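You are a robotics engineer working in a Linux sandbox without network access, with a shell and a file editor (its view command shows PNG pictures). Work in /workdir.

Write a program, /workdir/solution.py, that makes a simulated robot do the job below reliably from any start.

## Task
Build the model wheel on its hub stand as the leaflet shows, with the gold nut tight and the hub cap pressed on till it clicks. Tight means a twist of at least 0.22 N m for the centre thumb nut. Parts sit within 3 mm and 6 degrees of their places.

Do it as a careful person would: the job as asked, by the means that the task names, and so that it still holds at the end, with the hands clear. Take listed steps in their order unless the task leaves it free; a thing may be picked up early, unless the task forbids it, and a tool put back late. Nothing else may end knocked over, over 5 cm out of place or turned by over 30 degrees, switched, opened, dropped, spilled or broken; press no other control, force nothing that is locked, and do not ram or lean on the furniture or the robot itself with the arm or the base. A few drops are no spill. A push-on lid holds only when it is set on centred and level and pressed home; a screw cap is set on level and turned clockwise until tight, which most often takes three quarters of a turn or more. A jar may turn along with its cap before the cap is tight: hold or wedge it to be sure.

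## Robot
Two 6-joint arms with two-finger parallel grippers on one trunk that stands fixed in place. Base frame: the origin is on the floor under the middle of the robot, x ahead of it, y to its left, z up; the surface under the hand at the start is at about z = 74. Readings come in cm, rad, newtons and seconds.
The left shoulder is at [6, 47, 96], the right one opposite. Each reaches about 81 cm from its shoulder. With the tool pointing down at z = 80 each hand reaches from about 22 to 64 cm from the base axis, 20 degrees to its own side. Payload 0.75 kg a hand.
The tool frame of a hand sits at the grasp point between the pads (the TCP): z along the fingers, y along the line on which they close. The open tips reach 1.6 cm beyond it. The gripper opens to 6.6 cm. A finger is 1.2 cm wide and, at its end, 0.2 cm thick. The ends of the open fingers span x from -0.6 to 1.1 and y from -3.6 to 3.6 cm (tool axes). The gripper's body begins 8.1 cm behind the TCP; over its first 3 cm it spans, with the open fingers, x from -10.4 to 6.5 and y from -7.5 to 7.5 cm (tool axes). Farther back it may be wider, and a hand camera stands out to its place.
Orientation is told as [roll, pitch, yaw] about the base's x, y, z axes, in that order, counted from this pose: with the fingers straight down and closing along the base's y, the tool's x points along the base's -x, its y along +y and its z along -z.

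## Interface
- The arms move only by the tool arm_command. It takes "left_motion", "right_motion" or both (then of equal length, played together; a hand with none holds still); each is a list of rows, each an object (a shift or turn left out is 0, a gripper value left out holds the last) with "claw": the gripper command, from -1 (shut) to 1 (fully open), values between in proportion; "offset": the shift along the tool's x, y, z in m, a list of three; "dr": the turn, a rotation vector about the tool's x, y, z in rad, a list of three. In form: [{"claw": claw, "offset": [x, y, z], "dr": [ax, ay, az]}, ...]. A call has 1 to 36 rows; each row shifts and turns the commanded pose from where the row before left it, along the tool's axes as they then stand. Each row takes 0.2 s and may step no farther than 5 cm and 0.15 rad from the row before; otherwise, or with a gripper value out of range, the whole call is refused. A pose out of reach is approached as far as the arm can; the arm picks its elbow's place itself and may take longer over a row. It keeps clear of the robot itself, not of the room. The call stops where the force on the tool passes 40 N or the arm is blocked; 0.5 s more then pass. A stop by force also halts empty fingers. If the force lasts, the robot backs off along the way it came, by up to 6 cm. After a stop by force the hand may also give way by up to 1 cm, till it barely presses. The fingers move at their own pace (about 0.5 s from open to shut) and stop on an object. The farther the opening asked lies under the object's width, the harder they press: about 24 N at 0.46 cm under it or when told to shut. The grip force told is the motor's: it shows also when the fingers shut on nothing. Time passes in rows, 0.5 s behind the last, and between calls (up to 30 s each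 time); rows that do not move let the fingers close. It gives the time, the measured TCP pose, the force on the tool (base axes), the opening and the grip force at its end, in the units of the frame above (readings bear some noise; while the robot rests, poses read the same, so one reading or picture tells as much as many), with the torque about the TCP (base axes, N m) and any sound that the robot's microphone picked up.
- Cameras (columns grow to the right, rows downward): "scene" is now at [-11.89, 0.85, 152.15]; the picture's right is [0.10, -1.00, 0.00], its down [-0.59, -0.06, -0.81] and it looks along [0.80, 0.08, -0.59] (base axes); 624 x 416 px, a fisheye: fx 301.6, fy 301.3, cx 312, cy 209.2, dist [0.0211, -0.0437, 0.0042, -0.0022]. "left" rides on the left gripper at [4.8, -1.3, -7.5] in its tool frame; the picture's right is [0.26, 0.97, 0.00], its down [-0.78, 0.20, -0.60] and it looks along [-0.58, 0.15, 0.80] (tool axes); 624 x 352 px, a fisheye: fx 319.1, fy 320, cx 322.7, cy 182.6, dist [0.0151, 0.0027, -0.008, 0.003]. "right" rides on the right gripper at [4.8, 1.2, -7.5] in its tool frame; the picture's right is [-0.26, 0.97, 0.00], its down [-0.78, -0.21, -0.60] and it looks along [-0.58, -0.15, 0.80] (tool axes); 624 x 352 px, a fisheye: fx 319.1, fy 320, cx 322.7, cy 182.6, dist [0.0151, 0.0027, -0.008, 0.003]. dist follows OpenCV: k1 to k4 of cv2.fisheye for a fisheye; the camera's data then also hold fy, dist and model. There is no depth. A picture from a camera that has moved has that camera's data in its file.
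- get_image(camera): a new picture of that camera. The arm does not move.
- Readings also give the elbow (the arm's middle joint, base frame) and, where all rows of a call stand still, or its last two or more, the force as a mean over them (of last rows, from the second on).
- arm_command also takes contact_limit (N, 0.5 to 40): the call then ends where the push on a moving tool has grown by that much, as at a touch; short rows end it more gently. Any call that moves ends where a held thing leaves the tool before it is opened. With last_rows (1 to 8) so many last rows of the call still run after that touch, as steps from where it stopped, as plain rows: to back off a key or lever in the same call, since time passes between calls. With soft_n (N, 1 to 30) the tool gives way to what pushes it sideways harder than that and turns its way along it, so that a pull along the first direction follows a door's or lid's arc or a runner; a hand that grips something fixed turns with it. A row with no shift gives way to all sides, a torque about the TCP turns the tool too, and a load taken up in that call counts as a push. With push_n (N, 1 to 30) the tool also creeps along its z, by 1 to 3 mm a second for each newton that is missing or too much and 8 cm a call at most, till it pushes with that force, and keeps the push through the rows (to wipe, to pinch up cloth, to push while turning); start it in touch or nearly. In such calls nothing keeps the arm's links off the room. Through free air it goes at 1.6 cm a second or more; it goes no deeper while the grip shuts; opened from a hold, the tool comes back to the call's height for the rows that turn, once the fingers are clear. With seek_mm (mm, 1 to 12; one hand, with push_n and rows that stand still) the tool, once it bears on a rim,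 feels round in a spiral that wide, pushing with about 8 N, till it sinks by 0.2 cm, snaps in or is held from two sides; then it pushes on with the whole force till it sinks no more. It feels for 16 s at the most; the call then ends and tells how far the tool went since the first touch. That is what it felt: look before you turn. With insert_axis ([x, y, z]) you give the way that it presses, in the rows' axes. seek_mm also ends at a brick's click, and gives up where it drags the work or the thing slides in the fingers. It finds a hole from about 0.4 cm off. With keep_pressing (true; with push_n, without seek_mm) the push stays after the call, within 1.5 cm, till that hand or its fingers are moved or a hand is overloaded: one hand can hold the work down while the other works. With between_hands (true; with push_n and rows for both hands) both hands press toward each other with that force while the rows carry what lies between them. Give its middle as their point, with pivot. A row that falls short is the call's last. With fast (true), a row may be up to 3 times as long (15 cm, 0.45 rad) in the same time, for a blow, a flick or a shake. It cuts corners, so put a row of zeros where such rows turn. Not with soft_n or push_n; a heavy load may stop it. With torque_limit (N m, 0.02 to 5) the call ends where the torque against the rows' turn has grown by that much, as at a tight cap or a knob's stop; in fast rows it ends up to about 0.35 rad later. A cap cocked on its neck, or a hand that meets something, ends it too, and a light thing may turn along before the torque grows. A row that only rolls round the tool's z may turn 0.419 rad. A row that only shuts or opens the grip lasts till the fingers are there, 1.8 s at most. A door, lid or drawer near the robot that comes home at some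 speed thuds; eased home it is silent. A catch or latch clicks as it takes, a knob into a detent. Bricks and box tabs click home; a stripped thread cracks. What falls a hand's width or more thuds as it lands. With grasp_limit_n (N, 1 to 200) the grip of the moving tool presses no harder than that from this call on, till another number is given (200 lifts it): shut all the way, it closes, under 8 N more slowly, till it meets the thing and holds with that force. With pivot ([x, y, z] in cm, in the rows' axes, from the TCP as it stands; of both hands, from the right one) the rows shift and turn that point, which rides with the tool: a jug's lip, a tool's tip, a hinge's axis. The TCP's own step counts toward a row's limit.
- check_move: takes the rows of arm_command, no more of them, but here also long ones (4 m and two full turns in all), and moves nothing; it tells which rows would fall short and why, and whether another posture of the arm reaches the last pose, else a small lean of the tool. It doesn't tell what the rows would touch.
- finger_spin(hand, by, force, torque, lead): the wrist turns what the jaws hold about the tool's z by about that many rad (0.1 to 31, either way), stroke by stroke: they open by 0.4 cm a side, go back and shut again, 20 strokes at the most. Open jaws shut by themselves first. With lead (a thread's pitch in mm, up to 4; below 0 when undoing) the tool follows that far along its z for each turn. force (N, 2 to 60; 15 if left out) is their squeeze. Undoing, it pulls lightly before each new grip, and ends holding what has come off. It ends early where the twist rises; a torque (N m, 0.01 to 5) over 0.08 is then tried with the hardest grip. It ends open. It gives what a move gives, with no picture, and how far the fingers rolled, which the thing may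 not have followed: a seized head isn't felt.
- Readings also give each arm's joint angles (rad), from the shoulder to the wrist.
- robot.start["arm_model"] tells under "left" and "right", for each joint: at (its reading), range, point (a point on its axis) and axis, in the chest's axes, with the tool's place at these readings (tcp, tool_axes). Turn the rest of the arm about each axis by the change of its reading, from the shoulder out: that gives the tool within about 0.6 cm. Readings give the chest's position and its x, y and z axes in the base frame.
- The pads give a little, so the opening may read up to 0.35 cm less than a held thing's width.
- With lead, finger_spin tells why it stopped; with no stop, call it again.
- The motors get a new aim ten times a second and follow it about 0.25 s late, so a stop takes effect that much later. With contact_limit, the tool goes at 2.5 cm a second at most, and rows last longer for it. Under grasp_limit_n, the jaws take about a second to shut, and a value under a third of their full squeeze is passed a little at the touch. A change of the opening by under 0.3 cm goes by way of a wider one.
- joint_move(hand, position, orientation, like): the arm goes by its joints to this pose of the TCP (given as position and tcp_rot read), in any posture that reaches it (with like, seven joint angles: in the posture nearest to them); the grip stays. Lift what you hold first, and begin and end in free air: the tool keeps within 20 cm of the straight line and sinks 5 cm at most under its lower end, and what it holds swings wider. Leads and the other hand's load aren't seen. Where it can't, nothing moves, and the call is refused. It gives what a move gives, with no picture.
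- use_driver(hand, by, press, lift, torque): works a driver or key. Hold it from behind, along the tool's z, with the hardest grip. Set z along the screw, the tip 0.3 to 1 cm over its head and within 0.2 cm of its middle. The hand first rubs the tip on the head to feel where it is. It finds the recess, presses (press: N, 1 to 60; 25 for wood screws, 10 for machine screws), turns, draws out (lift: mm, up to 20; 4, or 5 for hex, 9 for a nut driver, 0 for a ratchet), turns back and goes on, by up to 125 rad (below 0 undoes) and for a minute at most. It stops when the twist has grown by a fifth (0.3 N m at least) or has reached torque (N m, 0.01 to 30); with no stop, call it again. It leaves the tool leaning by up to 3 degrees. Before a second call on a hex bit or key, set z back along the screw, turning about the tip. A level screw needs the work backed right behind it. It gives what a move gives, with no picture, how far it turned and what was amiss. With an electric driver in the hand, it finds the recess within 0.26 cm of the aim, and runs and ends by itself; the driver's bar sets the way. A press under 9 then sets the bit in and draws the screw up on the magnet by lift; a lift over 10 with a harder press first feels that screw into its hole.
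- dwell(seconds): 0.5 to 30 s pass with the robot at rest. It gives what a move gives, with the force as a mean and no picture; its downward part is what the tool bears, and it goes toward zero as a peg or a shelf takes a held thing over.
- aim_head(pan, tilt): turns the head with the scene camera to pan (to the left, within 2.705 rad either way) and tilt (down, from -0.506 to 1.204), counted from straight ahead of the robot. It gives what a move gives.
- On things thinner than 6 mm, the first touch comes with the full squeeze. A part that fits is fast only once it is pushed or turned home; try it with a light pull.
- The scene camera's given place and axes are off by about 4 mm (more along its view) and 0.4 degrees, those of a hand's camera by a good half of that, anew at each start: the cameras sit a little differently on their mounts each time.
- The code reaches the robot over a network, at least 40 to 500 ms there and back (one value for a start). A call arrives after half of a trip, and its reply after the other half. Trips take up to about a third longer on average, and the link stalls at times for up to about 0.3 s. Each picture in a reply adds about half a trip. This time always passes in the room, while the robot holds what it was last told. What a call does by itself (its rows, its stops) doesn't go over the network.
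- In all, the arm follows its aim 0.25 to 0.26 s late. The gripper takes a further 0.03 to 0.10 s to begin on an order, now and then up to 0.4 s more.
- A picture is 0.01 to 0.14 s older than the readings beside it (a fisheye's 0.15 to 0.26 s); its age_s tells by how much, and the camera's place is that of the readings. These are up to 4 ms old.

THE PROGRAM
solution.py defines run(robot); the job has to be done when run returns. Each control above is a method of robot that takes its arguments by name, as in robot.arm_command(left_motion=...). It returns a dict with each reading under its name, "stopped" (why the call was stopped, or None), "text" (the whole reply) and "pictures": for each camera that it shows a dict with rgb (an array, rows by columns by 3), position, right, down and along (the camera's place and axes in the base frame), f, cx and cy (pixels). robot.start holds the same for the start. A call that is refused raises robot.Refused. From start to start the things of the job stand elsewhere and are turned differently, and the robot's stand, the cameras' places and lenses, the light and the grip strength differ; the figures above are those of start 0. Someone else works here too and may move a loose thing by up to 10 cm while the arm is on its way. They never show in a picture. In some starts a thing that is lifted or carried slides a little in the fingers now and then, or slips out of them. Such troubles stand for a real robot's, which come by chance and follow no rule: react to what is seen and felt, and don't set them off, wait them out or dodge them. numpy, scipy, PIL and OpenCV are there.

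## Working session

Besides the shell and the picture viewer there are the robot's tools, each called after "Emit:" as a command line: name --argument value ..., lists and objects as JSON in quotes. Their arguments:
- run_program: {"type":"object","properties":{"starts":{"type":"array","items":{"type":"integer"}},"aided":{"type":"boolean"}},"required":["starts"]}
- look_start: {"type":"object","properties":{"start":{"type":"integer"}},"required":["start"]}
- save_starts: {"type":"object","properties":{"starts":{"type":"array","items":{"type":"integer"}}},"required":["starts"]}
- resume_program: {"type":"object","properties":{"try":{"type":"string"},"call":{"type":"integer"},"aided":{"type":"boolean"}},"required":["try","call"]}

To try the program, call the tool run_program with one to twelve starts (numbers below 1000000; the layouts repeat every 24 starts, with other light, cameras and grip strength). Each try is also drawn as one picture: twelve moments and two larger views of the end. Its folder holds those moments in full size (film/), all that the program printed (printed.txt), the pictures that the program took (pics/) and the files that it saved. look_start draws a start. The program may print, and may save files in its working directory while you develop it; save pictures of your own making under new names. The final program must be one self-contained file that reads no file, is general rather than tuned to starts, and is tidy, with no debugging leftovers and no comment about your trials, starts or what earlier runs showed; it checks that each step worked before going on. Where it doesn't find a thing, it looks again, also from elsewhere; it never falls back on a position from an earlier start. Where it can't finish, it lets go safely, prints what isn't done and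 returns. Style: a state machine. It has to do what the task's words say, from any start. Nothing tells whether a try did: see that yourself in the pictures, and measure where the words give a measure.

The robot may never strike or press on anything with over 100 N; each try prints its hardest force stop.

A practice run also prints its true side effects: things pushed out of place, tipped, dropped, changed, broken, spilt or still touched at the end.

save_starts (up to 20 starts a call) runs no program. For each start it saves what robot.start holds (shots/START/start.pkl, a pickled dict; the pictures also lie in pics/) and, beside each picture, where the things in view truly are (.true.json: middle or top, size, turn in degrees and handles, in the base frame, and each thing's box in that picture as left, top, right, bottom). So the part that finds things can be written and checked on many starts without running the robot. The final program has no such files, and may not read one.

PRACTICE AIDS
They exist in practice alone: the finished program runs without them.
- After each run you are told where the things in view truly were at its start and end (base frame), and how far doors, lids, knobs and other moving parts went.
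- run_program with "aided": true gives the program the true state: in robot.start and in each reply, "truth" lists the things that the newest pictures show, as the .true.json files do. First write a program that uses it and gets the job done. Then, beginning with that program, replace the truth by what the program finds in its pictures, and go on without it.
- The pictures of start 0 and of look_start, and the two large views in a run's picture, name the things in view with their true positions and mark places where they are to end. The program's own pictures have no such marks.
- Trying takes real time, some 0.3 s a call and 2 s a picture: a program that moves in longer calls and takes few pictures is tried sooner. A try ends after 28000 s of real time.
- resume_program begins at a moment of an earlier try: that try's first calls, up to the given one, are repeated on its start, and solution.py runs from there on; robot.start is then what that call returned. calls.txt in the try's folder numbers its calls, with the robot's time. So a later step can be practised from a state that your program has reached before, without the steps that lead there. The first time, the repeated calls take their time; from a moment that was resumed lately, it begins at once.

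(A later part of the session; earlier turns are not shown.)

Emit:
run_program --starts '[204,205,206,207,208,209,210,211,212,213,214,215]' --aided true

```text
start 204: the program ran to its end; ended at 1054 s after 610 calls; force stops 0; side effects: none; picture: runs/019_start204/film.png
truly, at the start (base frame, cm): brake disc middle [63.9, 21.1, 76.0], turned -100.0 degrees; brake caliper middle [43.8, 15.5, 76.4], turned -37.0 degrees; wheel rim middle [62.8, -27.1, 77.0], turned -2.0 degrees; model tyre middle [44.6, 31.3, 76.9], turned -96.0 degrees; spacer collar middle [47.6, -21.9, 75.6], turned 128.0 degrees; spoke insert middle [67.2, -10.9, 75.0], turned 41.0 degrees; spoke insert middle [37.6, -17.0, 76.2], turned -81.0 degrees; spoke insert middle [35.4, -35.9, 76.2], turned -143.0 degrees; spoke insert middle [30.8, -14.2, 75.0], turned 5.0 degrees; spoke insert middle [31.9, -47.4, 75.0], turned -169.0 degrees; centre thumb nut middle [39.5, -24.3, 75.8], turned -39.0 degrees; hub cap middle [41.4, -38.6, 76.0], turned 14.0 degrees; hub stand middle [46.5, -4.5, 79.4], turned -90.0 degrees; wheel board middle [48.5, -4.5, 74.6], turned -90.0 degrees
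truly, at the end (base frame, cm): brake disc middle [46.8, -4.4, 78.2], turned -130.0 degrees; wheel rim middle [46.8, -4.4, 78.8], turned 54.0 degrees; model tyre middle [46.8, -4.4, 79.1], turned -63.0 degrees; spacer collar middle [46.7, -4.4, 80.8], turned 91.0 degrees; spoke insert middle [68.6, -5.2, 75.0], turned 41.0 degrees; spoke insert middle [43.8, -8.5, 80.4], turned -126.0 degrees; spoke insert middle [41.9, -2.8, 80.4], turned 162.0 degrees; spoke insert middle [51.7, -2.8, 80.4], turned 17.0 degrees; spoke insert middle [46.8, 0.7, 80.4], turned 90.0 degrees; centre thumb nut middle [46.7, -4.4, 81.9], turned -109.0 degrees; hub cap middle [41.4, -38.6, 76.0], turned 14.0 degrees
Not done: insert, cap

start 205: the program ran to its end; ended at 1092 s after 615 calls; force stops 0; side effects: none; picture: runs/019_start205/film.png
truly, at the start (base frame, cm): brake disc middle [45.3, 14.8, 76.0], turned 83.0 degrees; brake caliper middle [30.6, -0.1, 76.4], turned -170.0 degrees; wheel rim middle [52.1, -22.7, 77.0], turned -31.0 degrees; model tyre middle [43.8, 37.8, 76.9], turned -60.0 degrees; spacer collar middle [58.3, 4.1, 75.6], turned -19.0 degrees; spoke insert middle [36.2, -14.8, 76.2], turned 142.0 degrees; spoke insert middle [42.0, -44.5, 75.0], turned 172.0 degrees; spoke insert middle [26.8, -25.4, 75.6], turned 177.0 degrees; spoke insert middle [34.5, -28.0, 76.2], turned -176.0 degrees; spoke insert middle [50.0, -41.9, 75.9], turned -145.0 degrees; centre thumb nut middle [28.6, -8.3, 75.8], turned 70.0 degrees; hub stand middle [41.5, 0.5, 79.4], turned -90.0 degrees; wheel board middle [43.5, 0.5, 74.6], turned -90.0 degrees
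truly, at the end (base frame, cm): brake disc middle [41.9, 0.6, 78.2], turned 67.0 degrees; brake caliper middle [37.9, -2.2, 77.6], turned -145.0 degrees; wheel rim middle [41.9, 0.6, 78.8], turned -18.0 degrees; model tyre middle [41.9, 0.6, 79.1], turned -92.0 degrees; spacer collar middle [41.9, 0.6, 80.8], turned -128.0 degrees; spoke insert middle [37.1, 2.2, 80.4], turned 162.0 degrees; spoke insert middle [46.8, 2.3, 80.4], turned 18.0 degrees; spoke insert middle [42.0, 5.8, 80.4], turned 90.0 degrees; spoke insert middle [45.0, -3.5, 80.4], turned -54.0 degrees; spoke insert middle [38.9, -3.5, 80.4], turned -126.0 degrees; centre thumb nut middle [41.9, 0.6, 81.9], turned 28.0 degrees; hub cap middle [41.9, 0.6, 83.5], turned -155.0 degrees
The wheel is built; the nut was tightened with 0.48 N m and the cap clicked.

start 206: the program ran to its end; ended at 1126 s after 610 calls; force stops 1, the hardest at 40 N; side effects: none; picture: runs/019_start206/film.png
truly, at the start (base frame, cm): brake disc middle [58.4, 26.4, 76.0], turned -104.0 degrees; brake caliper middle [43.6, 12.2, 76.4], turned -113.0 degrees; wheel rim middle [53.2, -21.9, 77.0], turned 36.0 degrees; model tyre middle [39.0, 31.0, 76.9], turned -90.0 degrees; spacer collar middle [64.3, 6.3, 74.4], turned 96.0 degrees; spoke insert middle [37.9, -15.9, 76.2], turned 11.0 degrees; spoke insert middle [28.4, -3.7, 76.2], turned 164.0 degrees; spoke insert middle [27.5, -32.1, 76.1], turned -70.0 degrees; spoke insert middle [51.8, -39.9, 76.2], turned 99.0 degrees; spoke insert middle [40.0, -43.4, 75.0], turned 68.0 degrees; centre thumb nut middle [53.0, 16.6, 75.8], turned -122.0 degrees; hub cap middle [29.4, 9.6, 76.0], turned -145.0 degrees; hub stand middle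 [41.5, 0.5, 79.4], turned -90.0 degrees; wheel board middle [43.5, 0.5, 74.6], turned -90.0 degrees
truly, at the end (base frame, cm): brake disc middle [42.2, 0.8, 78.2], turned -135.0 degrees; wheel rim middle [42.2, 0.8, 78.8], turned 53.0 degrees; model tyre middle [42.2, 0.7, 79.1], turned -109.0 degrees; spacer collar middle [42.2, 0.7, 80.8], turned 13.0 degrees; spoke insert middle [47.1, 2.2, 80.4], turned 17.0 degrees; spoke insert middle [42.3, 5.9, 80.4], turned 89.0 degrees; spoke insert middle [37.3, 2.5, 80.4], turned 161.0 degrees; spoke insert middle [39.1, -3.3, 80.4], turned -127.0 degrees; spoke insert middle [45.1, -3.4, 80.4], turned -55.0 degrees; centre thumb nut middle [42.1, 0.8, 81.9], turned -165.0 degrees; hub cap middle [42.1, 0.8, 83.5], turned -115.0 degrees
The wheel is built; the nut was tightened with 0.44 N m and the cap clicked.

start 207: the program ran to its end; ended at 1083 s after 603 calls; force stops 0; side effects: none; picture: runs/019_start207/film.png
truly, at the start (base frame, cm): brake disc middle [55.9, 20.6, 76.0], turned 7.0 degrees; brake caliper middle [61.0, 7.8, 74.8], turned -86.0 degrees; wheel rim middle [50.0, -20.0, 77.0], turned -90.0 degrees; model tyre middle [36.3, 39.2, 76.9], turned 96.0 degrees; spacer collar middle [28.3, 15.0, 75.6], turned 56.0 degrees; spoke insert middle [28.7, -20.5, 76.2], turned -126.0 degrees; spoke insert middle [28.1, -5.3, 76.2], turned -141.0 degrees; spoke insert middle [55.2, -33.1, 76.2], turned -51.0 degrees; spoke insert middle [37.3, -41.7, 75.9], turned -141.0 degrees; spoke insert middle [36.9, -31.6, 76.2], turned 127.0 degrees; centre thumb nut middle [28.3, 6.3, 75.8], turned 47.0 degrees; hub cap middle [55.5, 1.9, 76.0], turned 136.0 degrees; hub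 stand middle [41.5, 0.5, 79.4], turned -90.0 degrees; wheel board middle [43.5, 0.5, 74.6], turned -90.0 degrees
truly, at the end (base frame, cm): brake disc middle [40.6, -0.6, 78.2], turned -25.0 degrees; brake caliper middle [36.5, -3.3, 77.6], turned -146.0 degrees; wheel rim middle [40.6, -0.6, 78.8], turned -92.0 degrees; model tyre middle [40.6, -0.5, 79.1], turned 63.0 degrees; spacer collar middle [40.5, -0.5, 80.8], turned 75.0 degrees; spoke insert middle [45.5, 0.9, 80.4], turned 16.0 degrees; spoke insert middle [40.8, 4.5, 80.4], turned 88.0 degrees; spoke insert middle [35.8, 1.2, 80.4], turned 160.0 degrees; spoke insert middle [37.5, -4.6, 80.4], turned -128.0 degrees; spoke insert middle [43.5, -4.8, 80.4], turned -55.0 degrees; centre thumb nut middle [40.6, -0.6, 81.9], turned 55.0 degrees; hub cap middle [40.6, -0.6, 83.5], turned 117.0 degrees
The wheel is built; the nut was tightened with 0.50 N m and the cap clicked.

start 208: the program ran to its end; ended at 1505 s after 783 calls; force stops 0; side effects: none; picture: runs/019_start208/film.png
truly, at the start (base frame, cm): brake disc middle [56.0, 28.7, 76.0], turned 50.0 degrees; brake caliper middle [38.9, -14.6, 76.4], turned 82.0 degrees; wheel rim middle [50.0, -20.0, 77.0], turned -90.0 degrees; model tyre middle [36.4, 38.3, 76.9], turned -180.0 degrees; spacer collar middle [52.0, 14.0, 75.6], turned 147.0 degrees; spoke insert middle [37.8, -41.7, 75.6], turned -95.0 degrees; spoke insert middle [46.8, -33.4, 76.2], turned 2.0 degrees; spoke insert middle [26.0, -26.7, 75.0], turned 15.0 degrees; spoke insert middle [29.1, -35.1, 76.2], turned -82.0 degrees; spoke insert middle [55.7, -33.0, 76.2], turned 9.0 degrees; centre thumb nut middle [60.2, -2.2, 75.3], turned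 -78.0 degrees; hub cap middle [61.8, 5.4, 74.8], turned 91.0 degrees; hub stand middle [41.5, 0.5, 79.4], turned -90.0 degrees; wheel board middle [43.5, 0.5, 74.6], turned -90.0 degrees
truly, at the end (base frame, cm): brake disc middle [41.9, 0.3, 78.2], turned 19.0 degrees; brake caliper middle [37.9, -2.5, 77.6], turned -144.0 degrees; wheel rim middle [41.9, 0.4, 78.8], turned -92.0 degrees; model tyre middle [41.9, 0.4, 79.1], turned 164.0 degrees; spacer collar middle [42.0, 0.3, 80.8], turned 132.0 degrees; spoke insert middle [37.8, -42.0, 75.6], turned -94.0 degrees; spoke insert middle [46.9, -33.4, 76.2], turned 2.0 degrees; spoke insert middle [26.0, -26.7, 75.0], turned 15.0 degrees; spoke insert middle [29.1, -35.2, 76.2], turned -82.0 degrees; spoke insert middle [55.8, -33.1, 76.2], turned 9.0 degrees; centre thumb nut middle [41.9, 0.4, 81.9], turned 143.0 degrees; hub cap middle [61.8, 5.4, 74.8], turned 91.0 degrees; hub stand middle [41.9, 0.3, 79.4], turned -90.0 degrees; wheel board middle [43.5, 0.5, 74.6], turned -90.0 degrees; wheel leaflet middle [80.4, -1.7, 87.3], turned -102.0 degrees
capped

start 209: the program ran to its end; ended at 1012 s after 566 calls; force stops 0; side effects: wm insert2 on the floor; picture: runs/019_start209/film.png
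truly, at the start (base frame, cm): brake disc middle [62.9, 19.8, 76.0], turned 148.0 degrees; brake caliper middle [46.9, 7.2, 76.4], turned 52.0 degrees; wheel rim middle [54.7, -22.8, 77.0], turned 175.0 degrees; model tyre middle [39.4, 30.1, 76.9], turned 20.0 degrees; spacer collar middle [56.0, 8.8, 75.6], turned 23.0 degrees; spoke insert middle [37.8, -33.7, 76.2], turned -27.0 degrees; spoke insert middle [31.8, 1.2, 75.6], turned 167.0 degrees; spoke insert middle [33.8, -9.0, 76.2], turned 25.0 degrees; spoke insert middle [44.2, -44.0, 76.2], turned -29.0 degrees; spoke insert middle [58.0, -38.3, 76.2], turned 62.0 degrees; centre thumb nut middle [35.1, 8.0, 75.8], turned -180.0 degrees; hub cap middle [39.3, -20.6, 76.0], turned -72.0 degrees; hub stand middle [46.5, -4.5, 79.4], turned -90.0 degrees; wheel board middle [48.5, -4.5, 74.6], turned -90.0 degrees
truly, at the end (base frame, cm): brake disc middle [46.4, -4.7, 78.2], turned 148.0 degrees; wheel rim middle [46.3, -4.6, 78.8], turned -163.0 degrees; model tyre middle [46.3, -4.6, 79.1], turned 64.0 degrees; spacer collar middle [46.3, -4.7, 80.8], turned 20.0 degrees; spoke insert middle [49.3, -8.8, 80.4], turned -55.0 degrees; spoke insert middle [46.4, 0.5, 80.4], turned 90.0 degrees; spoke insert middle [8.3, -30.6, 1.0], turned -57.0 degrees; spoke insert middle [41.5, -2.9, 80.4], turned 162.0 degrees; spoke insert middle [43.3, -8.7, 80.4], turned -128.0 degrees; centre thumb nut middle [46.3, -4.6, 81.9], turned 149.0 degrees; hub cap middle [39.3, -20.6, 76.0], turned -72.0 degrees
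Not done: insert, cap

start 210: the program ran to its end; ended at 1155 s after 621 calls; force stops 2, the hardest at 40 N; side effects: none; picture: runs/019_start210/film.png
truly, at the start (base frame, cm): brake disc middle [56.8, 28.3, 76.0], turned 144.0 degrees; brake caliper middle [60.5, 3.2, 75.2], turned 50.0 degrees; wheel rim middle [51.3, -20.0, 77.0], turned 103.0 degrees; model tyre middle [35.2, 38.4, 76.9], turned 69.0 degrees; spacer collar middle [43.5, 22.8, 75.6], turned 123.0 degrees; spoke insert middle [28.4, -2.0, 76.2], turned -50.0 degrees; spoke insert middle [31.3, -20.6, 76.2], turned 134.0 degrees; spoke insert middle [42.7, -44.3, 75.0], turned 139.0 degrees; spoke insert middle [34.2, -11.5, 76.2], turned 51.0 degrees; spoke insert middle [42.6, -36.7, 76.2], turned -101.0 degrees; centre thumb nut middle [56.4, -6.1, 75.8], turned -98.0 degrees; hub cap middle [40.0, 17.1, 76.0], turned -104.0 degrees; hub stand middle [41.5, 0.5, 79.4], turned -90.0 degrees; wheel board middle [43.5, 0.5, 74.6], turned -90.0 degrees
truly, at the end (base frame, cm): brake disc middle [41.4, 0.4, 78.2], turned 109.0 degrees; wheel rim middle [41.5, 0.4, 78.8], turned 123.0 degrees; model tyre middle [41.5, 0.3, 79.1], turned 49.0 degrees; spacer collar middle [41.4, 0.4, 80.8], turned 161.0 degrees; spoke insert middle [38.3, -3.5, 80.4], turned -129.0 degrees; spoke insert middle [36.7, 2.2, 80.4], turned 159.0 degrees; spoke insert middle [41.7, 5.5, 80.4], turned 88.0 degrees; spoke insert middle [46.4, 1.8, 80.4], turned 16.0 degrees; spoke insert middle [44.2, -3.9, 80.4], turned -57.0 degrees; centre thumb nut middle [41.4, 0.4, 81.9], turned -146.0 degrees; hub cap middle [41.4, 0.4, 83.5], turned -147.0 degrees
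The wheel is built; the nut was tightened with 0.48 N m and the cap clicked.

start 211: the program ran to its end; ended at 486 s after 288 calls; force stops 0; side effects: none; picture: runs/019_start211/film.png
truly, at the start (base frame, cm): brake disc middle [65.0, 10.0, 75.8], turned -157.0 degrees; brake caliper middle [36.1, 1.5, 76.4], turned -24.0 degrees; wheel rim middle [59.0, -26.2, 77.0], turned -104.0 degrees; model tyre middle [41.9, 32.8, 76.9], turned -61.0 degrees; spacer collar middle [61.0, 22.7, 75.6], turned -105.0 degrees; spoke insert middle [33.4, 12.1, 76.2], turned -93.0 degrees; spoke insert middle [45.9, -28.6, 76.2], turned -171.0 degrees; spoke insert middle [50.0, -48.1, 75.0], turned 126.0 degrees; spoke insert middle [42.0, -44.0, 76.2], turned -9.0 degrees; spoke insert middle [30.9, -41.5, 75.6], turned 149.0 degrees; centre thumb nut middle [64.7, -6.8, 75.5], turned 169.0 degrees; hub cap middle [40.5, 6.4, 76.0], turned -174.0 degrees; hub stand middle [46.5, -4.5, 79.4], turned -90.0 degrees; wheel board middle [48.5, -4.5, 74.6], turned -90.0 degrees
truly, at the end (base frame, cm): brake disc middle [46.6, -4.5, 78.2], turned -142.0 degrees; brake caliper middle [42.6, -7.4, 77.6], turned -144.0 degrees; wheel rim middle [46.5, -4.5, 78.8], turned -89.0 degrees; model tyre middle [46.5, -4.5, 79.1], turned -17.0 degrees; spacer collar middle [53.6, 3.8, 75.6], turned -125.0 degrees; spoke insert middle [33.4, 12.1, 76.2], turned -93.0 degrees; spoke insert middle [45.9, -28.6, 76.2], turned -171.0 degrees; spoke insert middle [50.0, -48.1, 75.0], turned 126.0 degrees; spoke insert middle [42.0, -44.0, 76.2], turned -9.0 degrees; spoke insert middle [30.9, -41.5, 75.6], turned 150.0 degrees; centre thumb nut middle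 [35.5, -15.7, 75.8], turned 59.0 degrees; hub cap middle [40.5, 6.4, 76.0], turned -174.0 degrees
Not done: spacer, nut, insert, insert, insert, insert, insert, cap

start 212: the program ran to its end; ended at 566 s after 311 calls; force stops 0; side effects: none; picture: runs/019_start212/film.png
truly, at the start (base frame, cm): brake disc middle [59.3, 11.9, 76.0], turned -179.0 degrees; brake caliper middle [55.8, 26.5, 76.4], turned 98.0 degrees; wheel rim middle [55.0, -25.0, 77.0], turned -90.0 degrees; model tyre middle [41.3, 28.1, 76.9], turned -6.0 degrees; spacer collar middle [61.2, -3.0, 75.6], turned 70.0 degrees; spoke insert middle [53.5, -46.6, 75.9], turned -148.0 degrees; spoke insert middle [30.1, -29.0, 75.0], turned 5.0 degrees; spoke insert middle [30.3, -15.2, 75.0], turned 168.0 degrees; spoke insert middle [36.7, -48.8, 75.0], turned 140.0 degrees; spoke insert middle [46.5, -36.9, 76.2], turned 65.0 degrees; centre thumb nut middle [36.6, 10.5, 75.8], turned 102.0 degrees; hub cap middle [34.1, 4.3, 76.0], turned 78.0 degrees; hub stand middle [46.5, -4.5, 79.4], turned -90.0 degrees; wheel board middle [48.5, -4.5, 74.6], turned -90.0 degrees
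truly, at the end (base frame, cm): brake disc middle [46.6, -4.5, 78.2], turned 139.0 degrees; brake caliper middle [42.5, -7.3, 77.6], turned -143.0 degrees; wheel rim middle [46.6, -4.5, 78.8], turned -90.0 degrees; model tyre middle [46.6, -4.5, 79.1], turned 40.0 degrees; spacer collar middle [45.0, -9.0, 79.5], turned 79.0 degrees; spoke insert middle [53.5, -46.6, 75.9], turned -148.0 degrees; spoke insert middle [30.1, -29.0, 75.0], turned 5.0 degrees; spoke insert middle [30.3, -15.2, 75.0], turned 168.0 degrees; spoke insert middle [36.7, -48.8, 75.0], turned 140.0 degrees; spoke insert middle [46.5, -36.9, 76.2], turned 65.0 degrees; centre thumb nut middle [36.6, 10.5, 75.8], turned 102.0 degrees; hub cap middle [34.1, 4.3, 76.0], turned 78.0 degrees
Not done: spacer, nut, insert, insert, insert, insert, insert, cap

start 213: the program ran to its end; ended at 1509 s after 718 calls; force stops 3, the hardest at 47 N; side effects: wm insert1 is still touched; wm tyre is still touched; picture: runs/019_start213/film.png
truly, at the start (base frame, cm): brake disc middle [66.4, 16.6, 76.0], turned -78.0 degrees; brake caliper middle [39.4, 8.2, 76.4], turned -37.0 degrees; wheel rim middle [57.6, -19.3, 77.0], turned 85.0 degrees; model tyre middle [43.7, 35.2, 76.9], turned 175.0 degrees; spacer collar middle [53.0, 19.3, 75.6], turned -157.0 degrees; spoke insert middle [42.0, -44.1, 75.0], turned -105.0 degrees; spoke insert middle [41.1, -15.2, 76.2], turned 138.0 degrees; spoke insert middle [40.8, -28.0, 76.2], turned 148.0 degrees; spoke insert middle [53.0, -35.6, 76.2], turned 146.0 degrees; spoke insert middle [36.0, -37.1, 75.0], turned -4.0 degrees; centre thumb nut middle [35.8, -1.3, 74.6], turned 71.0 degrees; hub cap middle [61.1, -30.4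, 76.0], turned -66.0 degrees; hub stand middle [51.5, 0.5, 79.4], turned -90.0 degrees; wheel board middle [53.5, 0.5, 74.6], turned -90.0 degrees
truly, at the end (base frame, cm): brake disc middle [51.7, 1.0, 78.2], turned -96.0 degrees; wheel rim middle [51.6, 1.1, 78.8], turned 124.0 degrees; model tyre middle [51.6, 1.1, 79.1], turned -141.0 degrees; spacer collar middle [51.7, 1.0, 80.8], turned -173.0 degrees; spoke insert middle [56.5, 2.6, 80.4], turned 16.0 degrees; spoke insert middle [45.5, -7.1, 76.3], turned 167.0 degrees; spoke insert middle [51.8, 6.1, 80.4], turned 89.0 degrees; spoke insert middle [48.4, -3.0, 80.4], turned -128.0 degrees; spoke insert middle [54.5, -3.2, 80.4], turned -55.0 degrees; centre thumb nut middle [51.6, 1.0, 81.9], turned 14.0 degrees; hub cap middle [61.2, -30.4, 76.0], turned -66.0 degrees; hub stand middle [51.6, 1.0, 79.4], turned -90.0 degrees; wheel board middle [53.6, 0.5, 74.6], turned -90.0 degrees; wheel leaflet middle [86.0, -4.1, 87.3], turned -92.0 degrees
capped

start 214: the program ran to its end; ended at 1138 s after 649 calls; force stops 0; side effects: none; picture: runs/019_start214/film.png
truly, at the start (base frame, cm): brake disc middle [62.8, 16.2, 76.0], turned 39.0 degrees; brake caliper middle [49.7, 12.2, 76.4], turned 90.0 degrees; wheel rim middle [55.0, -26.8, 77.0], turned -89.0 degrees; model tyre middle [44.0, 26.0, 76.9], turned -90.0 degrees; spacer collar middle [34.4, -5.2, 75.6], turned 75.0 degrees; spoke insert middle [36.6, -30.6, 76.2], turned -81.0 degrees; spoke insert middle [56.0, -45.2, 76.2], turned -118.0 degrees; spoke insert middle [35.1, -48.0, 75.0], turned -74.0 degrees; spoke insert middle [30.3, -19.6, 75.0], turned -156.0 degrees; spoke insert middle [40.8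, -17.4, 76.2], turned -127.0 degrees; centre thumb nut middle [62.0, 2.3, 75.8], turned 151.0 degrees; hub cap middle [36.4, 7.6, 76.0], turned 94.0 degrees; hub stand middle [46.5, -4.5, 79.4], turned -90.0 degrees; wheel board middle [48.5, -4.5, 74.6], turned -90.0 degrees
truly, at the end (base frame, cm): brake disc middle [47.3, -4.1, 78.2], turned 23.0 degrees; brake caliper middle [43.3, -6.9, 77.6], turned -144.0 degrees; wheel rim middle [47.3, -4.0, 78.8], turned -91.0 degrees; model tyre middle [47.2, -4.0, 79.1], turned -63.0 degrees; spacer collar middle [47.2, -4.0, 80.8], turned 178.0 degrees; spoke insert middle [52.1, -2.5, 80.4], turned 17.0 degrees; spoke insert middle [44.2, -8.0, 80.4], turned -127.0 degrees; spoke insert middle [50.2, -8.2, 80.4], turned -55.0 degrees; spoke insert middle [42.4, -2.3, 80.4], turned 161.0 degrees; spoke insert middle [47.4, 1.1, 80.4], turned 89.0 degrees; centre thumb nut middle [47.3, -4.0, 81.9], turned 133.0 degrees; hub cap middle [47.3, -4.0, 83.5], turned -90.0 degrees
The wheel is built; the nut was tightened with 0.41 N m and the cap clicked.

start 215: the program ran to its end; ended at 1035 s after 623 calls; force stops 0; side effects: none; picture: runs/019_start215/film.png
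truly, at the start (base frame, cm): brake disc middle [52.0, 19.0, 76.0], turned -90.0 degrees; brake caliper middle [31.0, 15.8, 76.4], turned -34.0 degrees; wheel rim middle [54.9, -19.3, 77.0], turned 168.0 degrees; model tyre middle [34.6, 34.1, 76.9], turned -4.0 degrees; spacer collar middle [53.0, 31.1, 75.6], turned 167.0 degrees; spoke insert middle [40.1, -40.3, 76.2], turned 130.0 degrees; spoke insert middle [34.0, -21.4, 76.2], turned -95.0 degrees; spoke insert middle [52.8, -36.7, 76.2], turned -94.0 degrees; spoke insert middle [30.2, -33.2, 76.2], turned -8.0 degrees; spoke insert middle [50.5, -31.3, 76.2], turned 95.0 degrees; centre thumb nut middle [62.5, 16.0, 74.6], turned 21.0 degrees; hub cap middle [54.8, 7.0, 76.0], turned 64.0 degrees; hub stand middle [41.5, 0.5, 79.4], turned -90.0 degrees; wheel board middle [43.5, 0.5, 74.6], turned -90.0 degrees
truly, at the end (base frame, cm): brake disc middle [41.6, 0.5, 78.2], turned -122.0 degrees; wheel rim middle [41.6, 0.5, 78.8], turned -166.0 degrees; model tyre middle [41.6, 0.5, 79.1], turned -8.0 degrees; spacer collar middle [41.6, 0.5, 80.8], turned 133.0 degrees; spoke insert middle [46.5, 1.8, 80.4], turned 14.0 degrees; spoke insert middle [36.8, 2.5, 80.4], turned 158.0 degrees; spoke insert middle [38.3, -3.3, 80.4], turned -130.0 degrees; spoke insert middle [41.9, 5.6, 80.4], turned 86.0 degrees; spoke insert middle [44.3, -3.8, 80.4], turned -58.0 degrees; centre thumb nut middle [41.5, 0.5, 81.9], turned -32.0 degrees; hub cap middle [41.5, 0.5, 83.5], turned 45.0 degrees
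The wheel is built; the nut was tightened with 0.46 N m and the cap clicked.
```

```bash
cd /workdir && for r in 204 206 208 210 211 213; do echo == $r; grep '!!\|DROP' runs/019_start$r/dev.txt | cut -c1-150; done
```

```text
== 204
147 241    DROP spacer 0.62
148 243 !! carry: let go on purpose
186 302    DROP nut 0.52
187 304 !! carry: let go on purpose
215 347 !! take_nut: the nut doesn't go down its thread
396 690    DROP insert 0.71
397 693 !! carry: let go on purpose
404 703    DROP insert 0.47
405 707 !! carry: let go on purpose
408 712 !! pick: the insert doesn't lie as it did
527 894 !! prepare: no way to take the insert
531 906 !! prepare: no way to take the insert
533 911 !! prepare: no way to take the insert
609 1052 !! the insert wasn't found
610 1054 !! Not done: insert, cap
== 206
132 230    DROP spacer 0.50
133 232 !! carry: let go on purpose
175 310    DROP nut 0.77
176 313 !! carry: let go on purpose
186 330 !! inspect: no nut at the place where it was believed to be
395 742    DROP insert 0.81
396 747 !! carry: let go on purpose
405 765    DROP insert 0.62
406 767 !! carry: let go on purpose
418 790 !! pick: the right arm stopped: stopped in row 1 (right hand): the force on the tool passed its limit at 40 N (the readings are from after the
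578 1069    DROP cap 0.30
579 1071 !! carry: let go on purpose
610 1126 !! The wheel is built; the nut was tightened with 0.44 N m and the cap clicked.
== 208
133 243    DROP spacer 0.55
134 246 !! carry: let go on purpose
171 312    DROP nut 0.58
172 316 !! carry: let go on purpose
383 748 !! take_nut: the grip on the nut is 1.1 cm wide
758 1452 !! take_nut: the nut doesn't go down its thread
764 1466 !! take_nut: the nut doesn't go down its thread
769 1473 !! take_nut: the nut doesn't go down its thread
774 1481 !! take_nut: the nut doesn't go down its thread
783 1505 !! capped
== 210
19 38 !! carry: the left arm stopped: stopped in row 15 (left hand): the held thing left the tool; the commanded pose is now the measured one
154 289    DROP spacer 0.67
155 292 !! carry: let go on purpose
192 360    DROP nut 0.41
193 362 !! carry: let go on purpose
379 755    DROP insert 0.37
380 757 !! carry: let go on purpose
387 771    DROP insert 0.89
388 775 !! carry: let go on purpose
404 802 !! fit: the right arm stopped: stopped in row 6 (right hand): the force on the tool passed its limit at 40 N (the readings are from after the 
427 837 !! fit: the right arm stopped: stopped in row 6 (right hand): the force on the tool passed its limit at 40 N (the readings are from after the 
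591 1101    DROP cap 0.47
592 1103 !! carry: let go on purpose
621 1155 !! The wheel is built; the nut was tightened with 0.48 N m and the cap clicked.
== 211
162 272    DROP spacer 0.67
163 276 !! carry: let go on purpose
171 288 !! inspect: no spacer at the place where it was believed to be
178 303 !! inspect: no spacer at the place where it was believed to be
188 317 !! inspect: no spacer at the place where it was believed to be
198 334 !! inspect: no spacer at the place where it was believed to be
204 344 !! inspect: no spacer at the place where it was believed to be
211 357 !! inspect: no spacer at the place where it was believed to be
218 370 !! inspect: no spacer at the place where it was believed to be
225 382 !! inspect: no spacer at the place where it was believed to be
235 400 !! inspect: no spacer at the place where it was believed to be
242 411 !! inspect: no spacer at the place where it was believed to be
248 418 !! inspect: no spacer at the place where it was believed to be
254 428 !! inspect: no spacer at the place where it was believed to be
262 441 !! inspect: no spacer at the place where it was believed to be
272 458 !! inspect: no spacer at the place where it was believed to be
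287 482 !! inspect: no spacer at the place where it was believed to be
287 482 !! the spacer wasn't found
288 486 !! Not done: spacer, nut, insert, insert, insert, insert, insert, cap
== 213
186 369    DROP spacer 0.52
187 372 !! carry: let go on purpose
231 458    DROP nut 0.28
232 460 !! carry: let go on purpose
524 1100    DROP insert 0.61
525 1104 !! carry: let go on purpose
536 1127    DROP insert 0.26
537 1130 !! carry: let go on purpose
594 1244 !! set_down: the right arm stopped: stopped in row 7 (right hand): the force on the tool passed its limit at 42 N (the readings are from afte
599 1253 !! set_down: the right arm stopped: stopped in row 6 (right hand): the force on the tool passed its limit at 40 N (the readings are from afte
604 1264 !! set_down: the right arm stopped: stopped in row 6 (right hand): the force on the tool passed its limit at 47 N (the readings are from afte
718 1509 !! capped
```

```bash
cd /workdir && awk '$1>=168 && $1<=260' runs/019_start208/dev.txt | cut -c1-190 | head -70; echo ...; grep -n "turn_nut\|screw\|tighten" runs/019_start208/dev.txt | cut -c1-110 | awk 'NR%4==0'
```

```text
171 312 pick nut 6 w 3.30 cpu 0.3
171 312    DROP nut 0.58
172 316 !! carry: let go on purpose
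172 316 carry nut 6  cpu 0.1
173 317 recover nut 6  cpu 0.0
176 322     new nut [55.37 -6.43 76.61] seen 0.00 shown 0 tilt 30/180 err [-0.23 -0.63  0.81] dyaw 6
176 322 search nut 6  cpu 0.2
178 326     look nut [56.05 -6.5  76.02] seen 0.81 shown 109 tilt 1/180 err [ 0.45 -0.7   0.22] dyaw 2
178 326     rec nut 1.04 flat
178 326 inspect nut 15 nut [56.19 -6.38 75.85] seen 0.85 shown 101 tilt 0/180 err [ 0.59 -0.58  0.05] dyaw -0 cpu 0.3
178 326 prepare nut 15 right cost 0.2 final 1 open 5.2 skew [0. 0.] tilt 23 pitch 23 cpu 1.1
180 330     look nut [56.2  -6.42 75.85] seen 0.83 shown 159 tilt 0/180 err [ 0.6  -0.62  0.05] dyaw -0
185 338 pick nut 15 w 3.30 cpu 0.2
187 341     look nut [41.96 -0.12 85.54] seen 0.76 shown 134 tilt 1/179 err [ 0.46 -0.52  0.04] dyaw 0 off [ 0.17 -0.09  3.6 ] 1 w 3.30 wheel 0.64/555
187 341 carry nut 15  cpu 0.2
189 343     look nut [42.28 -0.12 85.04] seen 0.73 shown 134 tilt 0/180 err [ 0.48 -0.52  0.04] dyaw 0 off [0.16 0.23 3.09] 0 w 3.30 wheel 0.61/554
195 351     look nut [41.95 -0.06 82.77] seen 0.80 shown 120 tilt 0/180 err [ 0.45 -0.56  0.07] dyaw 0 off [ 0.1  -0.12  0.82] 0 w 3.30 wheel 0.53/643
195 351 fit nut 15  cpu 0.5
198 355 release nut 15  cpu 0.0
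199 358 screw nut 15 right pitch 8 9.82..7.67 cpu 0.1
200 358     look nut [42.09 -0.05 82.12] seen 0.44 shown 143 tilt 0/180 err [ 0.59 -0.55  0.22] dyaw 0 off [ 0.05 -0.03  0.17] 0 w 4.69 wheel 0.56/881
202 362 take_nut nut 15 w 3.30 h 0.17 turn 9.42 cpu 0.7
206 374 turn_nut nut 15 w 4.69 h 0.12 turn 9.77 cpu 0.1
207 374     look nut [42.15 -0.   82.  ] seen 0.55 shown 158 tilt 0/180 err [ 0.55 -0.5   0.1 ] dyaw -1 off [-0.02  0.02  0.05] 0 w 4.69 wheel 0.54/902
209 378 take_nut nut 15 w 3.30 h 0.05 turn 9.77 cpu 0.6
213 391 turn_nut nut 15 w 4.69 h -0.00 turn 9.77 cpu 0.1
214 391     look nut [42.14 -0.01 81.92] seen 0.60 shown 157 tilt 0/180 err [ 0.54 -0.51  0.02] dyaw -0 off [-0.    0.01 -0.03] 0 w 4.69 wheel 0.55/910
216 394 take_nut nut 15 w 3.30 h -0.03 turn 9.77 cpu 0.6
220 408 turn_nut nut 15 w 4.69 h 0.00 turn 9.79 cpu 0.1
221 408     look nut [42.15 -0.02 81.96] seen 0.64 shown 157 tilt 0/180 err [ 0.55 -0.52  0.06] dyaw 0 off [-0.01  0.01  0.01] 0 w 4.69 wheel 0.56/908
225 414 take_nut nut 15 w 3.30 h 0.01 turn 9.79 cpu 0.4
229 426 turn_nut nut 15 w 4.69 h -0.00 turn 9.78 cpu 0.1
230 426     look nut [42.17 -0.01 81.96] seen 0.62 shown 163 tilt 0/180 err [ 0.57 -0.51  0.06] dyaw -1 off [-0.01  0.03  0.01] 0 w 4.69 wheel 0.55/904
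232 429 take_nut nut 15 w 3.30 h 0.01 turn 9.78 cpu 0.7
236 441 turn_nut nut 15 w 4.69 h -0.00 turn 9.77 cpu 0.1
237 441     look nut [42.16 -0.02 81.96] seen 0.61 shown 160 tilt 0/180 err [ 0.56 -0.52  0.06] dyaw -1 off [-0.01  0.01  0.01] 0 w 4.69 wheel 0.55/917
242 449 take_nut nut 15 w 3.30 h 0.01 turn 9.77 cpu 0.7
246 460 turn_nut nut 15 w 4.69 h -0.00 turn 9.78 cpu 0.1
247 460     look nut [42.13 -0.04 81.93] seen 0.59 shown 159 tilt 0/180 err [ 0.63 -0.54  0.03] dyaw -0 off [ 0.01 -0.02 -0.02] 0 w 4.69 wheel 0.56/917
249 464 take_nut nut 15 w 3.30 h -0.02 turn 9.78 cpu 0.4
253 477 turn_nut nut 15 w 4.69 h -0.00 turn 9.79 cpu 0.1
254 477     look nut [42.18 -0.01 81.98] seen 0.55 shown 161 tilt 0/180 err [ 0.58 -0.51  0.08] dyaw -1 off [-0.02  0.02  0.03] 0 w 4.69 wheel 0.54/906
256 481 take_nut nut 15 w 3.30 h 0.03 turn 9.79 cpu 0.7
260 492 turn_nut nut 15 w 4.69 h -0.00 turn 9.79 cpu 0.1
...
146:220 408 turn_nut nut 15 w 4.69 h 0.00 turn 9.79 cpu 0.1
158:253 477 turn_nut nut 15 w 4.69 h -0.00 turn 9.79 cpu 0.1
170:283 542 turn_nut nut 15 w 4.69 h -0.00 turn 9.78 cpu 0.1
182:317 615 turn_nut nut 15 w 4.69 h -0.00 turn 9.78 cpu 0.1
194:350 684 turn_nut nut 15 w 4.69 h 0.00 turn 9.78 cpu 0.1
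209:387 760 screw nut 15 left pitch 8 7.93..5.93 cpu 0.1
221:416 815 turn_nut nut 15 w 4.69 h 0.04 turn 7.50 cpu 0.1
233:447 872 turn_nut nut 15 w 4.69 h 0.01 turn 7.50 cpu 0.1
245:476 926 turn_nut nut 15 w 4.69 h 0.00 turn 7.50 cpu 0.1
257:509 987 turn_nut nut 15 w 4.69 h 0.04 turn 7.51 cpu 0.1
269:539 1042 turn_nut nut 15 w 4.69 h 0.00 turn 7.50 cpu 0.1
281:572 1105 turn_nut nut 15 w 4.69 h 0.04 turn 7.49 cpu 0.1
293:599 1158 turn_nut nut 15 w 4.69 h 0.05 turn 7.48 cpu 0.1
305:630 1218 turn_nut nut 15 w 4.69 h 0.04 turn 7.49 cpu 0.2
317:662 1280 turn_nut nut 15 w 4.72 h 0.06 turn 7.49 cpu 0.2
329:700 1347 turn_nut nut 15 w 4.69 h 0.03 turn 7.51 cpu 0.2
341:730 1403 turn_nut nut 15 w 4.69 h 0.01 turn 7.49 cpu 0.2
359:763 1466 screw nut 15 right pitch 8 3.33..1.48 cpu 0.1
```

```bash
cd /workdir && awk '$1>=160 && $1<=290' runs/019_start211/dev.txt | grep -v "^   #" | grep "new\|search\|rec" | cut -c1-150 | head -80
```

```text
164 277 recover spacer 12  cpu 0.0
167 282     new spacer [ 46.01 -45.55  75.92] seen 0.00 shown 0 tilt 0/0 err [ -7.59 -49.35   0.32]
167 282 search spacer 12  cpu 0.3
169 285     rec spacer 0.00 tilt 0
171 288     rec spacer 0.00 tilt 0
174 293     new spacer [61.85 -9.98 76.65] seen 0.00 shown 0 tilt 38/0 err [  8.25 -13.78   1.05]
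174 293 search spacer 14  cpu 0.3
176 297     rec spacer 0.00 tilt 0
178 303     rec spacer 0.00 tilt 0
180 306 search spacer 15  cpu 0.2
182 308 search spacer 15  cpu 1.3
184 312     new spacer [ 46.09 -27.27  76.94] seen 0.00 shown 0 tilt 38/0 err [ -7.51 -31.07   1.34]
184 312 search spacer 15  cpu 0.2
186 315     rec spacer 0.00 tilt 0
188 317     rec spacer 0.00 tilt 0
190 320 search spacer 16  cpu 1.2
192 324 search spacer 16  cpu 0.2
194 328     new spacer [ 51.37 -33.13  75.63] seen 0.00 shown 0 tilt 0/0 err [ -2.23 -36.93   0.03]
194 328 search spacer 16  cpu 1.3
196 332     rec spacer 0.00 tilt 0
198 334     rec spacer 0.00 tilt 0
200 338     new spacer [ 58.08 -27.98  75.62] seen 0.00 shown 0 tilt 0/0 err [  4.48 -31.78   0.02]
200 338 search spacer 17  cpu 0.3
202 341     rec spacer 0.00 tilt 0
204 344     rec spacer 0.00 tilt 0
207 350     new spacer [29.99 11.21 74.43] seen 0.00 shown 0 tilt 0/0 err [-23.61   7.41  -1.17]
207 350 search spacer 18  cpu 0.2
209 353     rec spacer 0.01 tilt 0
211 357     rec spacer 0.02 tilt 56
214 364     new spacer [ 44.92 -14.34  75.63] seen 0.00 shown 0 tilt 0/0 err [ -8.68 -18.14   0.03]
214 364 search spacer 19  cpu 1.0
216 368     rec spacer 0.00 tilt 0
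218 370     rec spacer 0.00 tilt 0
221 376     new spacer [27.12 26.69 74.43] seen 0.00 shown 0 tilt 0/0 err [-26.48  22.89  -1.17]
221 376 search spacer 20  cpu 0.2
223 379     rec spacer 0.00 tilt 0
225 382     rec spacer 0.02 flat
228 389 search spacer 21  cpu 0.2
231 393     new spacer [ 61.96 -35.37  76.64] seen 0.00 shown 0 tilt 38
231 393 search spacer 21  cpu 0.3
233 396     rec spacer 0.00 tilt 0
235 400     rec spacer 0.00 tilt 0
238 405     new spacer [ 51.6  -44.95  76.75] seen 0.00 shown 0 tilt 44
238 405 search spacer 22  cpu 0.3
240 408     rec spacer 0.00 tilt 0
242 411     rec spacer 0.00 tilt 0
244 413     new spacer [ 27.96 -50.06  75.31] seen 0.00 shown 0 tilt 31
244 413 search spacer 23  cpu 0.2
246 416     rec spacer 0.00 tilt 0
248 418     rec spacer -0.04 flat
250 422     new spacer [ 26.74 -52.59  75.45] seen 0.00 shown 0 tilt 38
250 422 search spacer 24  cpu 0.2
252 424     rec spacer 0.01 flat
254 428     rec spacer 0.00 tilt 0
256 431     new spacer [ 29.73 -37.22  74.43] seen 0.00 shown 0 tilt 0
256 431 search spacer 25  cpu 0.2
258 434     rec spacer 0.40 tilt 69
260 436     rec spacer -0.01 flat
262 441     rec spacer 0.00 tilt 0
264 444 search spacer 26  cpu 1.1
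266 448 search spacer 26  cpu 0.2
268 450     new spacer [ 27.76 -16.38  75.45] seen 0.00 shown 0 tilt 38
268 450 search spacer 26  cpu 1.1
270 454     rec spacer 0.15 tilt 59
272 458     rec spacer 0.00 tilt 0
274 461 search spacer 27  cpu 0.2
276 465 search spacer 27  cpu 0.2
279 471 search spacer 27  cpu 0.2
281 474 search spacer 27  cpu 0.2
283 476     new spacer [34.46 10.14 75.64] seen 0.00 shown 0 tilt 0
283 476 search spacer 27  cpu 0.2
285 479     rec spacer 0.00 tilt 0
287 482     rec spacer 0.00 tilt 0
287 482 search spacer 28  cpu 0.0
```

```bash
cd /workdir && for r in $(seq 204 215); do echo "$r $(grep 'accept spacer\|accept nut' runs/019_start$r/dev.txt | sed 's/.*accept \([a-z]*\).* tilt \([0-9]*\/[0-9]*\) err.*| stand.*/\1 \2/' | tr '\n' ' ') | $(grep 'inspect nut\|inspect spacer' runs/019_start$r/dev.txt | grep tilt | sed 's/.*inspect \([a-z]*\).* tilt \([0-9]*\/*[0-9]*\).*/\1 \2/' | tr '\n' ' ')"; done; awk '$1>=186 && $1<=240' runs/019_start204/dev.txt | cut -c1-190 | head -50
```

```text
204 spacer 0/0 nut 0/0  | spacer 0/0 spacer 0/0 nut 0/0 nut 0/0 nut 1/0 
205 spacer 0/0 nut 0/0  | nut 2/0 spacer 0/0 spacer 0/0 spacer 0/0 nut 0/0 
206 spacer 0/0 nut 0/0  | nut 0/0 spacer 0/0 spacer 26/26 nut 0/0 
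207 spacer 0/0 nut 0/0  | nut 0/0 spacer 0/0 spacer 0/0 nut 0/0 
208 spacer 0/0  | nut 27/26 spacer 0/0 spacer 0/0 nut 0/180 nut 0/180 nut 0/180 nut 0/180 nut 1/180 
209 spacer 0/0 nut 0/0  | nut 0/0 spacer 0/0 spacer 0/0 nut 0/0 
210 spacer 0/0 nut 0/0  | nut 0/0 spacer 0/0 spacer 0/0 nut 0/0 
211  | nut 34/34 nut 0/0 spacer 0/0 
212  | nut 0/0 spacer 0/0 spacer 0/0 spacer 29/128 
213 spacer 0/0 nut 0/0  | nut 0/0 spacer 0/0 spacer 0/0 nut 0/0 
214 spacer 0/0 nut 0/0  | nut 0/0 spacer 0/0 spacer 0/0 spacer 0/0 nut 0/0 
215 spacer 0/0 nut 0/0  | spacer 0/0 spacer 0/0 nut 0/0 nut 0/0 
186 302 pick nut 6 w 3.30 cpu 0.4
186 302    DROP nut 0.52
187 304 !! carry: let go on purpose
187 304 carry nut 6  cpu 0.1
188 305 recover nut 6  cpu 0.0
191 310     new nut [ 41.4  -20.05  76.7 ] seen 0.00 shown 0 tilt 34/0 err [-0.6   0.15  0.9 ] dyaw 2
191 310 search nut 6  cpu 0.2
193 313     look nut [ 42.07 -20.26  76.01] seen 0.76 shown 117 tilt 1/0 err [ 0.07 -0.06  0.21] dyaw 2
193 313     rec nut 0.93 flat
193 313 inspect nut 15 nut [ 42.11 -20.15  75.86] seen 0.77 shown 119 tilt 0/0 err [0.11 0.05 0.06] dyaw -3 cpu 0.4
193 313 prepare nut 15 right cost 0.0 final 1 open 5.2 skew [0. 0.] tilt 8 pitch 8 cpu 1.3
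195 317     look nut [ 42.1  -20.14  75.87] seen 0.77 shown 152 tilt 0/0 err [0.1  0.06 0.07] dyaw -2
200 324 pick nut 15 w 3.30 cpu 0.2
202 327     look nut [46.86 -4.48 84.97] seen 0.62 shown 149 tilt 1/0 err [0.16 0.02 0.07] dyaw 0 off [0.03 0.15 3.05] 1 w 3.30 wheel 0.64/671
202 327 carry nut 15  cpu 1.4
204 330     look nut [46.67 -4.55 84.84] seen 0.57 shown 149 tilt 0/1 err [0.07 0.05 0.04] dyaw -1 off [ 0.11 -0.03  2.92] 0 w 3.30 wheel 0.64/665
210 338     look nut [46.65 -4.43 83.04] seen 0.62 shown 138 tilt 0/0 err [0.15 0.07 0.04] dyaw 0 off [ 0.   -0.06  1.12] 0 w 3.30 wheel 0.63/665
210 338 fit nut 15  cpu 2.3
213 343 release nut 15  cpu 0.0
214 347 screw nut 15 right pitch 15 3.73..0.98 cpu 0.1
215 347     look nut [46.74 -4.45 83.07] seen 0.21 shown 164 tilt 0/0 err [0.24 0.05 0.07] dyaw 0 off [0.   0.   1.15] 0 w 4.71 wheel 0.52/950
215 347 !! take_nut: the nut doesn't go down its thread
215 347 take_nut nut 15 w 4.71 h 1.15 turn 3.67 cpu 0.7
216 349 recover nut 15  cpu 0.0
218 352     look nut [46.69 -4.43 82.98] seen 0.61 shown 116 tilt 0/0 err [ 0.19  0.07 -0.02] dyaw 0 off [-0.01 -0.05  1.06] 0 w 6.60 wheel 0.69/1253
218 352     rec nut 0.63 flat
220 355     look nut [46.69 -4.42 82.96] seen 0.70 shown 113 tilt 0/0 err [ 0.19  0.08 -0.04] dyaw 0 off [-0.02 -0.04  1.04] 0 w 6.60 wheel 0.73/1092
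220 355     rec nut 0.73 tilt 1
220 355 inspect nut 15 nut [46.78 -4.41 82.86] seen 0.65 shown 109 tilt 1/0 err [ 0.28  0.09 -0.14] dyaw 1 cpu 1.7
220 355 prepare nut 15  cpu 0.0
221 359 screw nut 15 right pitch 15 3.43..0.98 cpu 0.1
222 359     look nut [46.68 -4.42 82.98] seen 0.60 shown 162 tilt 1/0 err [ 0.18  0.08 -0.02] dyaw 0 off [-0.02 -0.06  1.05] 1 w 4.71 wheel 0.63/900
227 366 take_nut nut 15 w 3.29 h 1.05 turn 3.15 cpu 0.4
231 379 turn_nut nut 15 w 4.69 h 0.98 turn 3.07 cpu 0.1
232 379     look nut [46.72 -4.48 82.93] seen 0.63 shown 170 tilt 0/0 err [0.22 0.02 0.03] dyaw 1 off [ 0.   -0.01  1.  ] 0 w 4.69 wheel 0.62/878
234 382 take_nut nut 15 w 3.30 h 1.00 turn 3.09 cpu 0.4
238 394 turn_nut nut 15 w 4.71 h 0.94 turn 3.08 cpu 0.1
239 394     look nut [46.74 -4.51 82.89] seen 0.64 shown 171 tilt 0/0 err [ 0.24 -0.01 -0.01] dyaw 0 off [ 0.01 -0.01  0.96] 0 w 4.71 wheel 0.61/889
```

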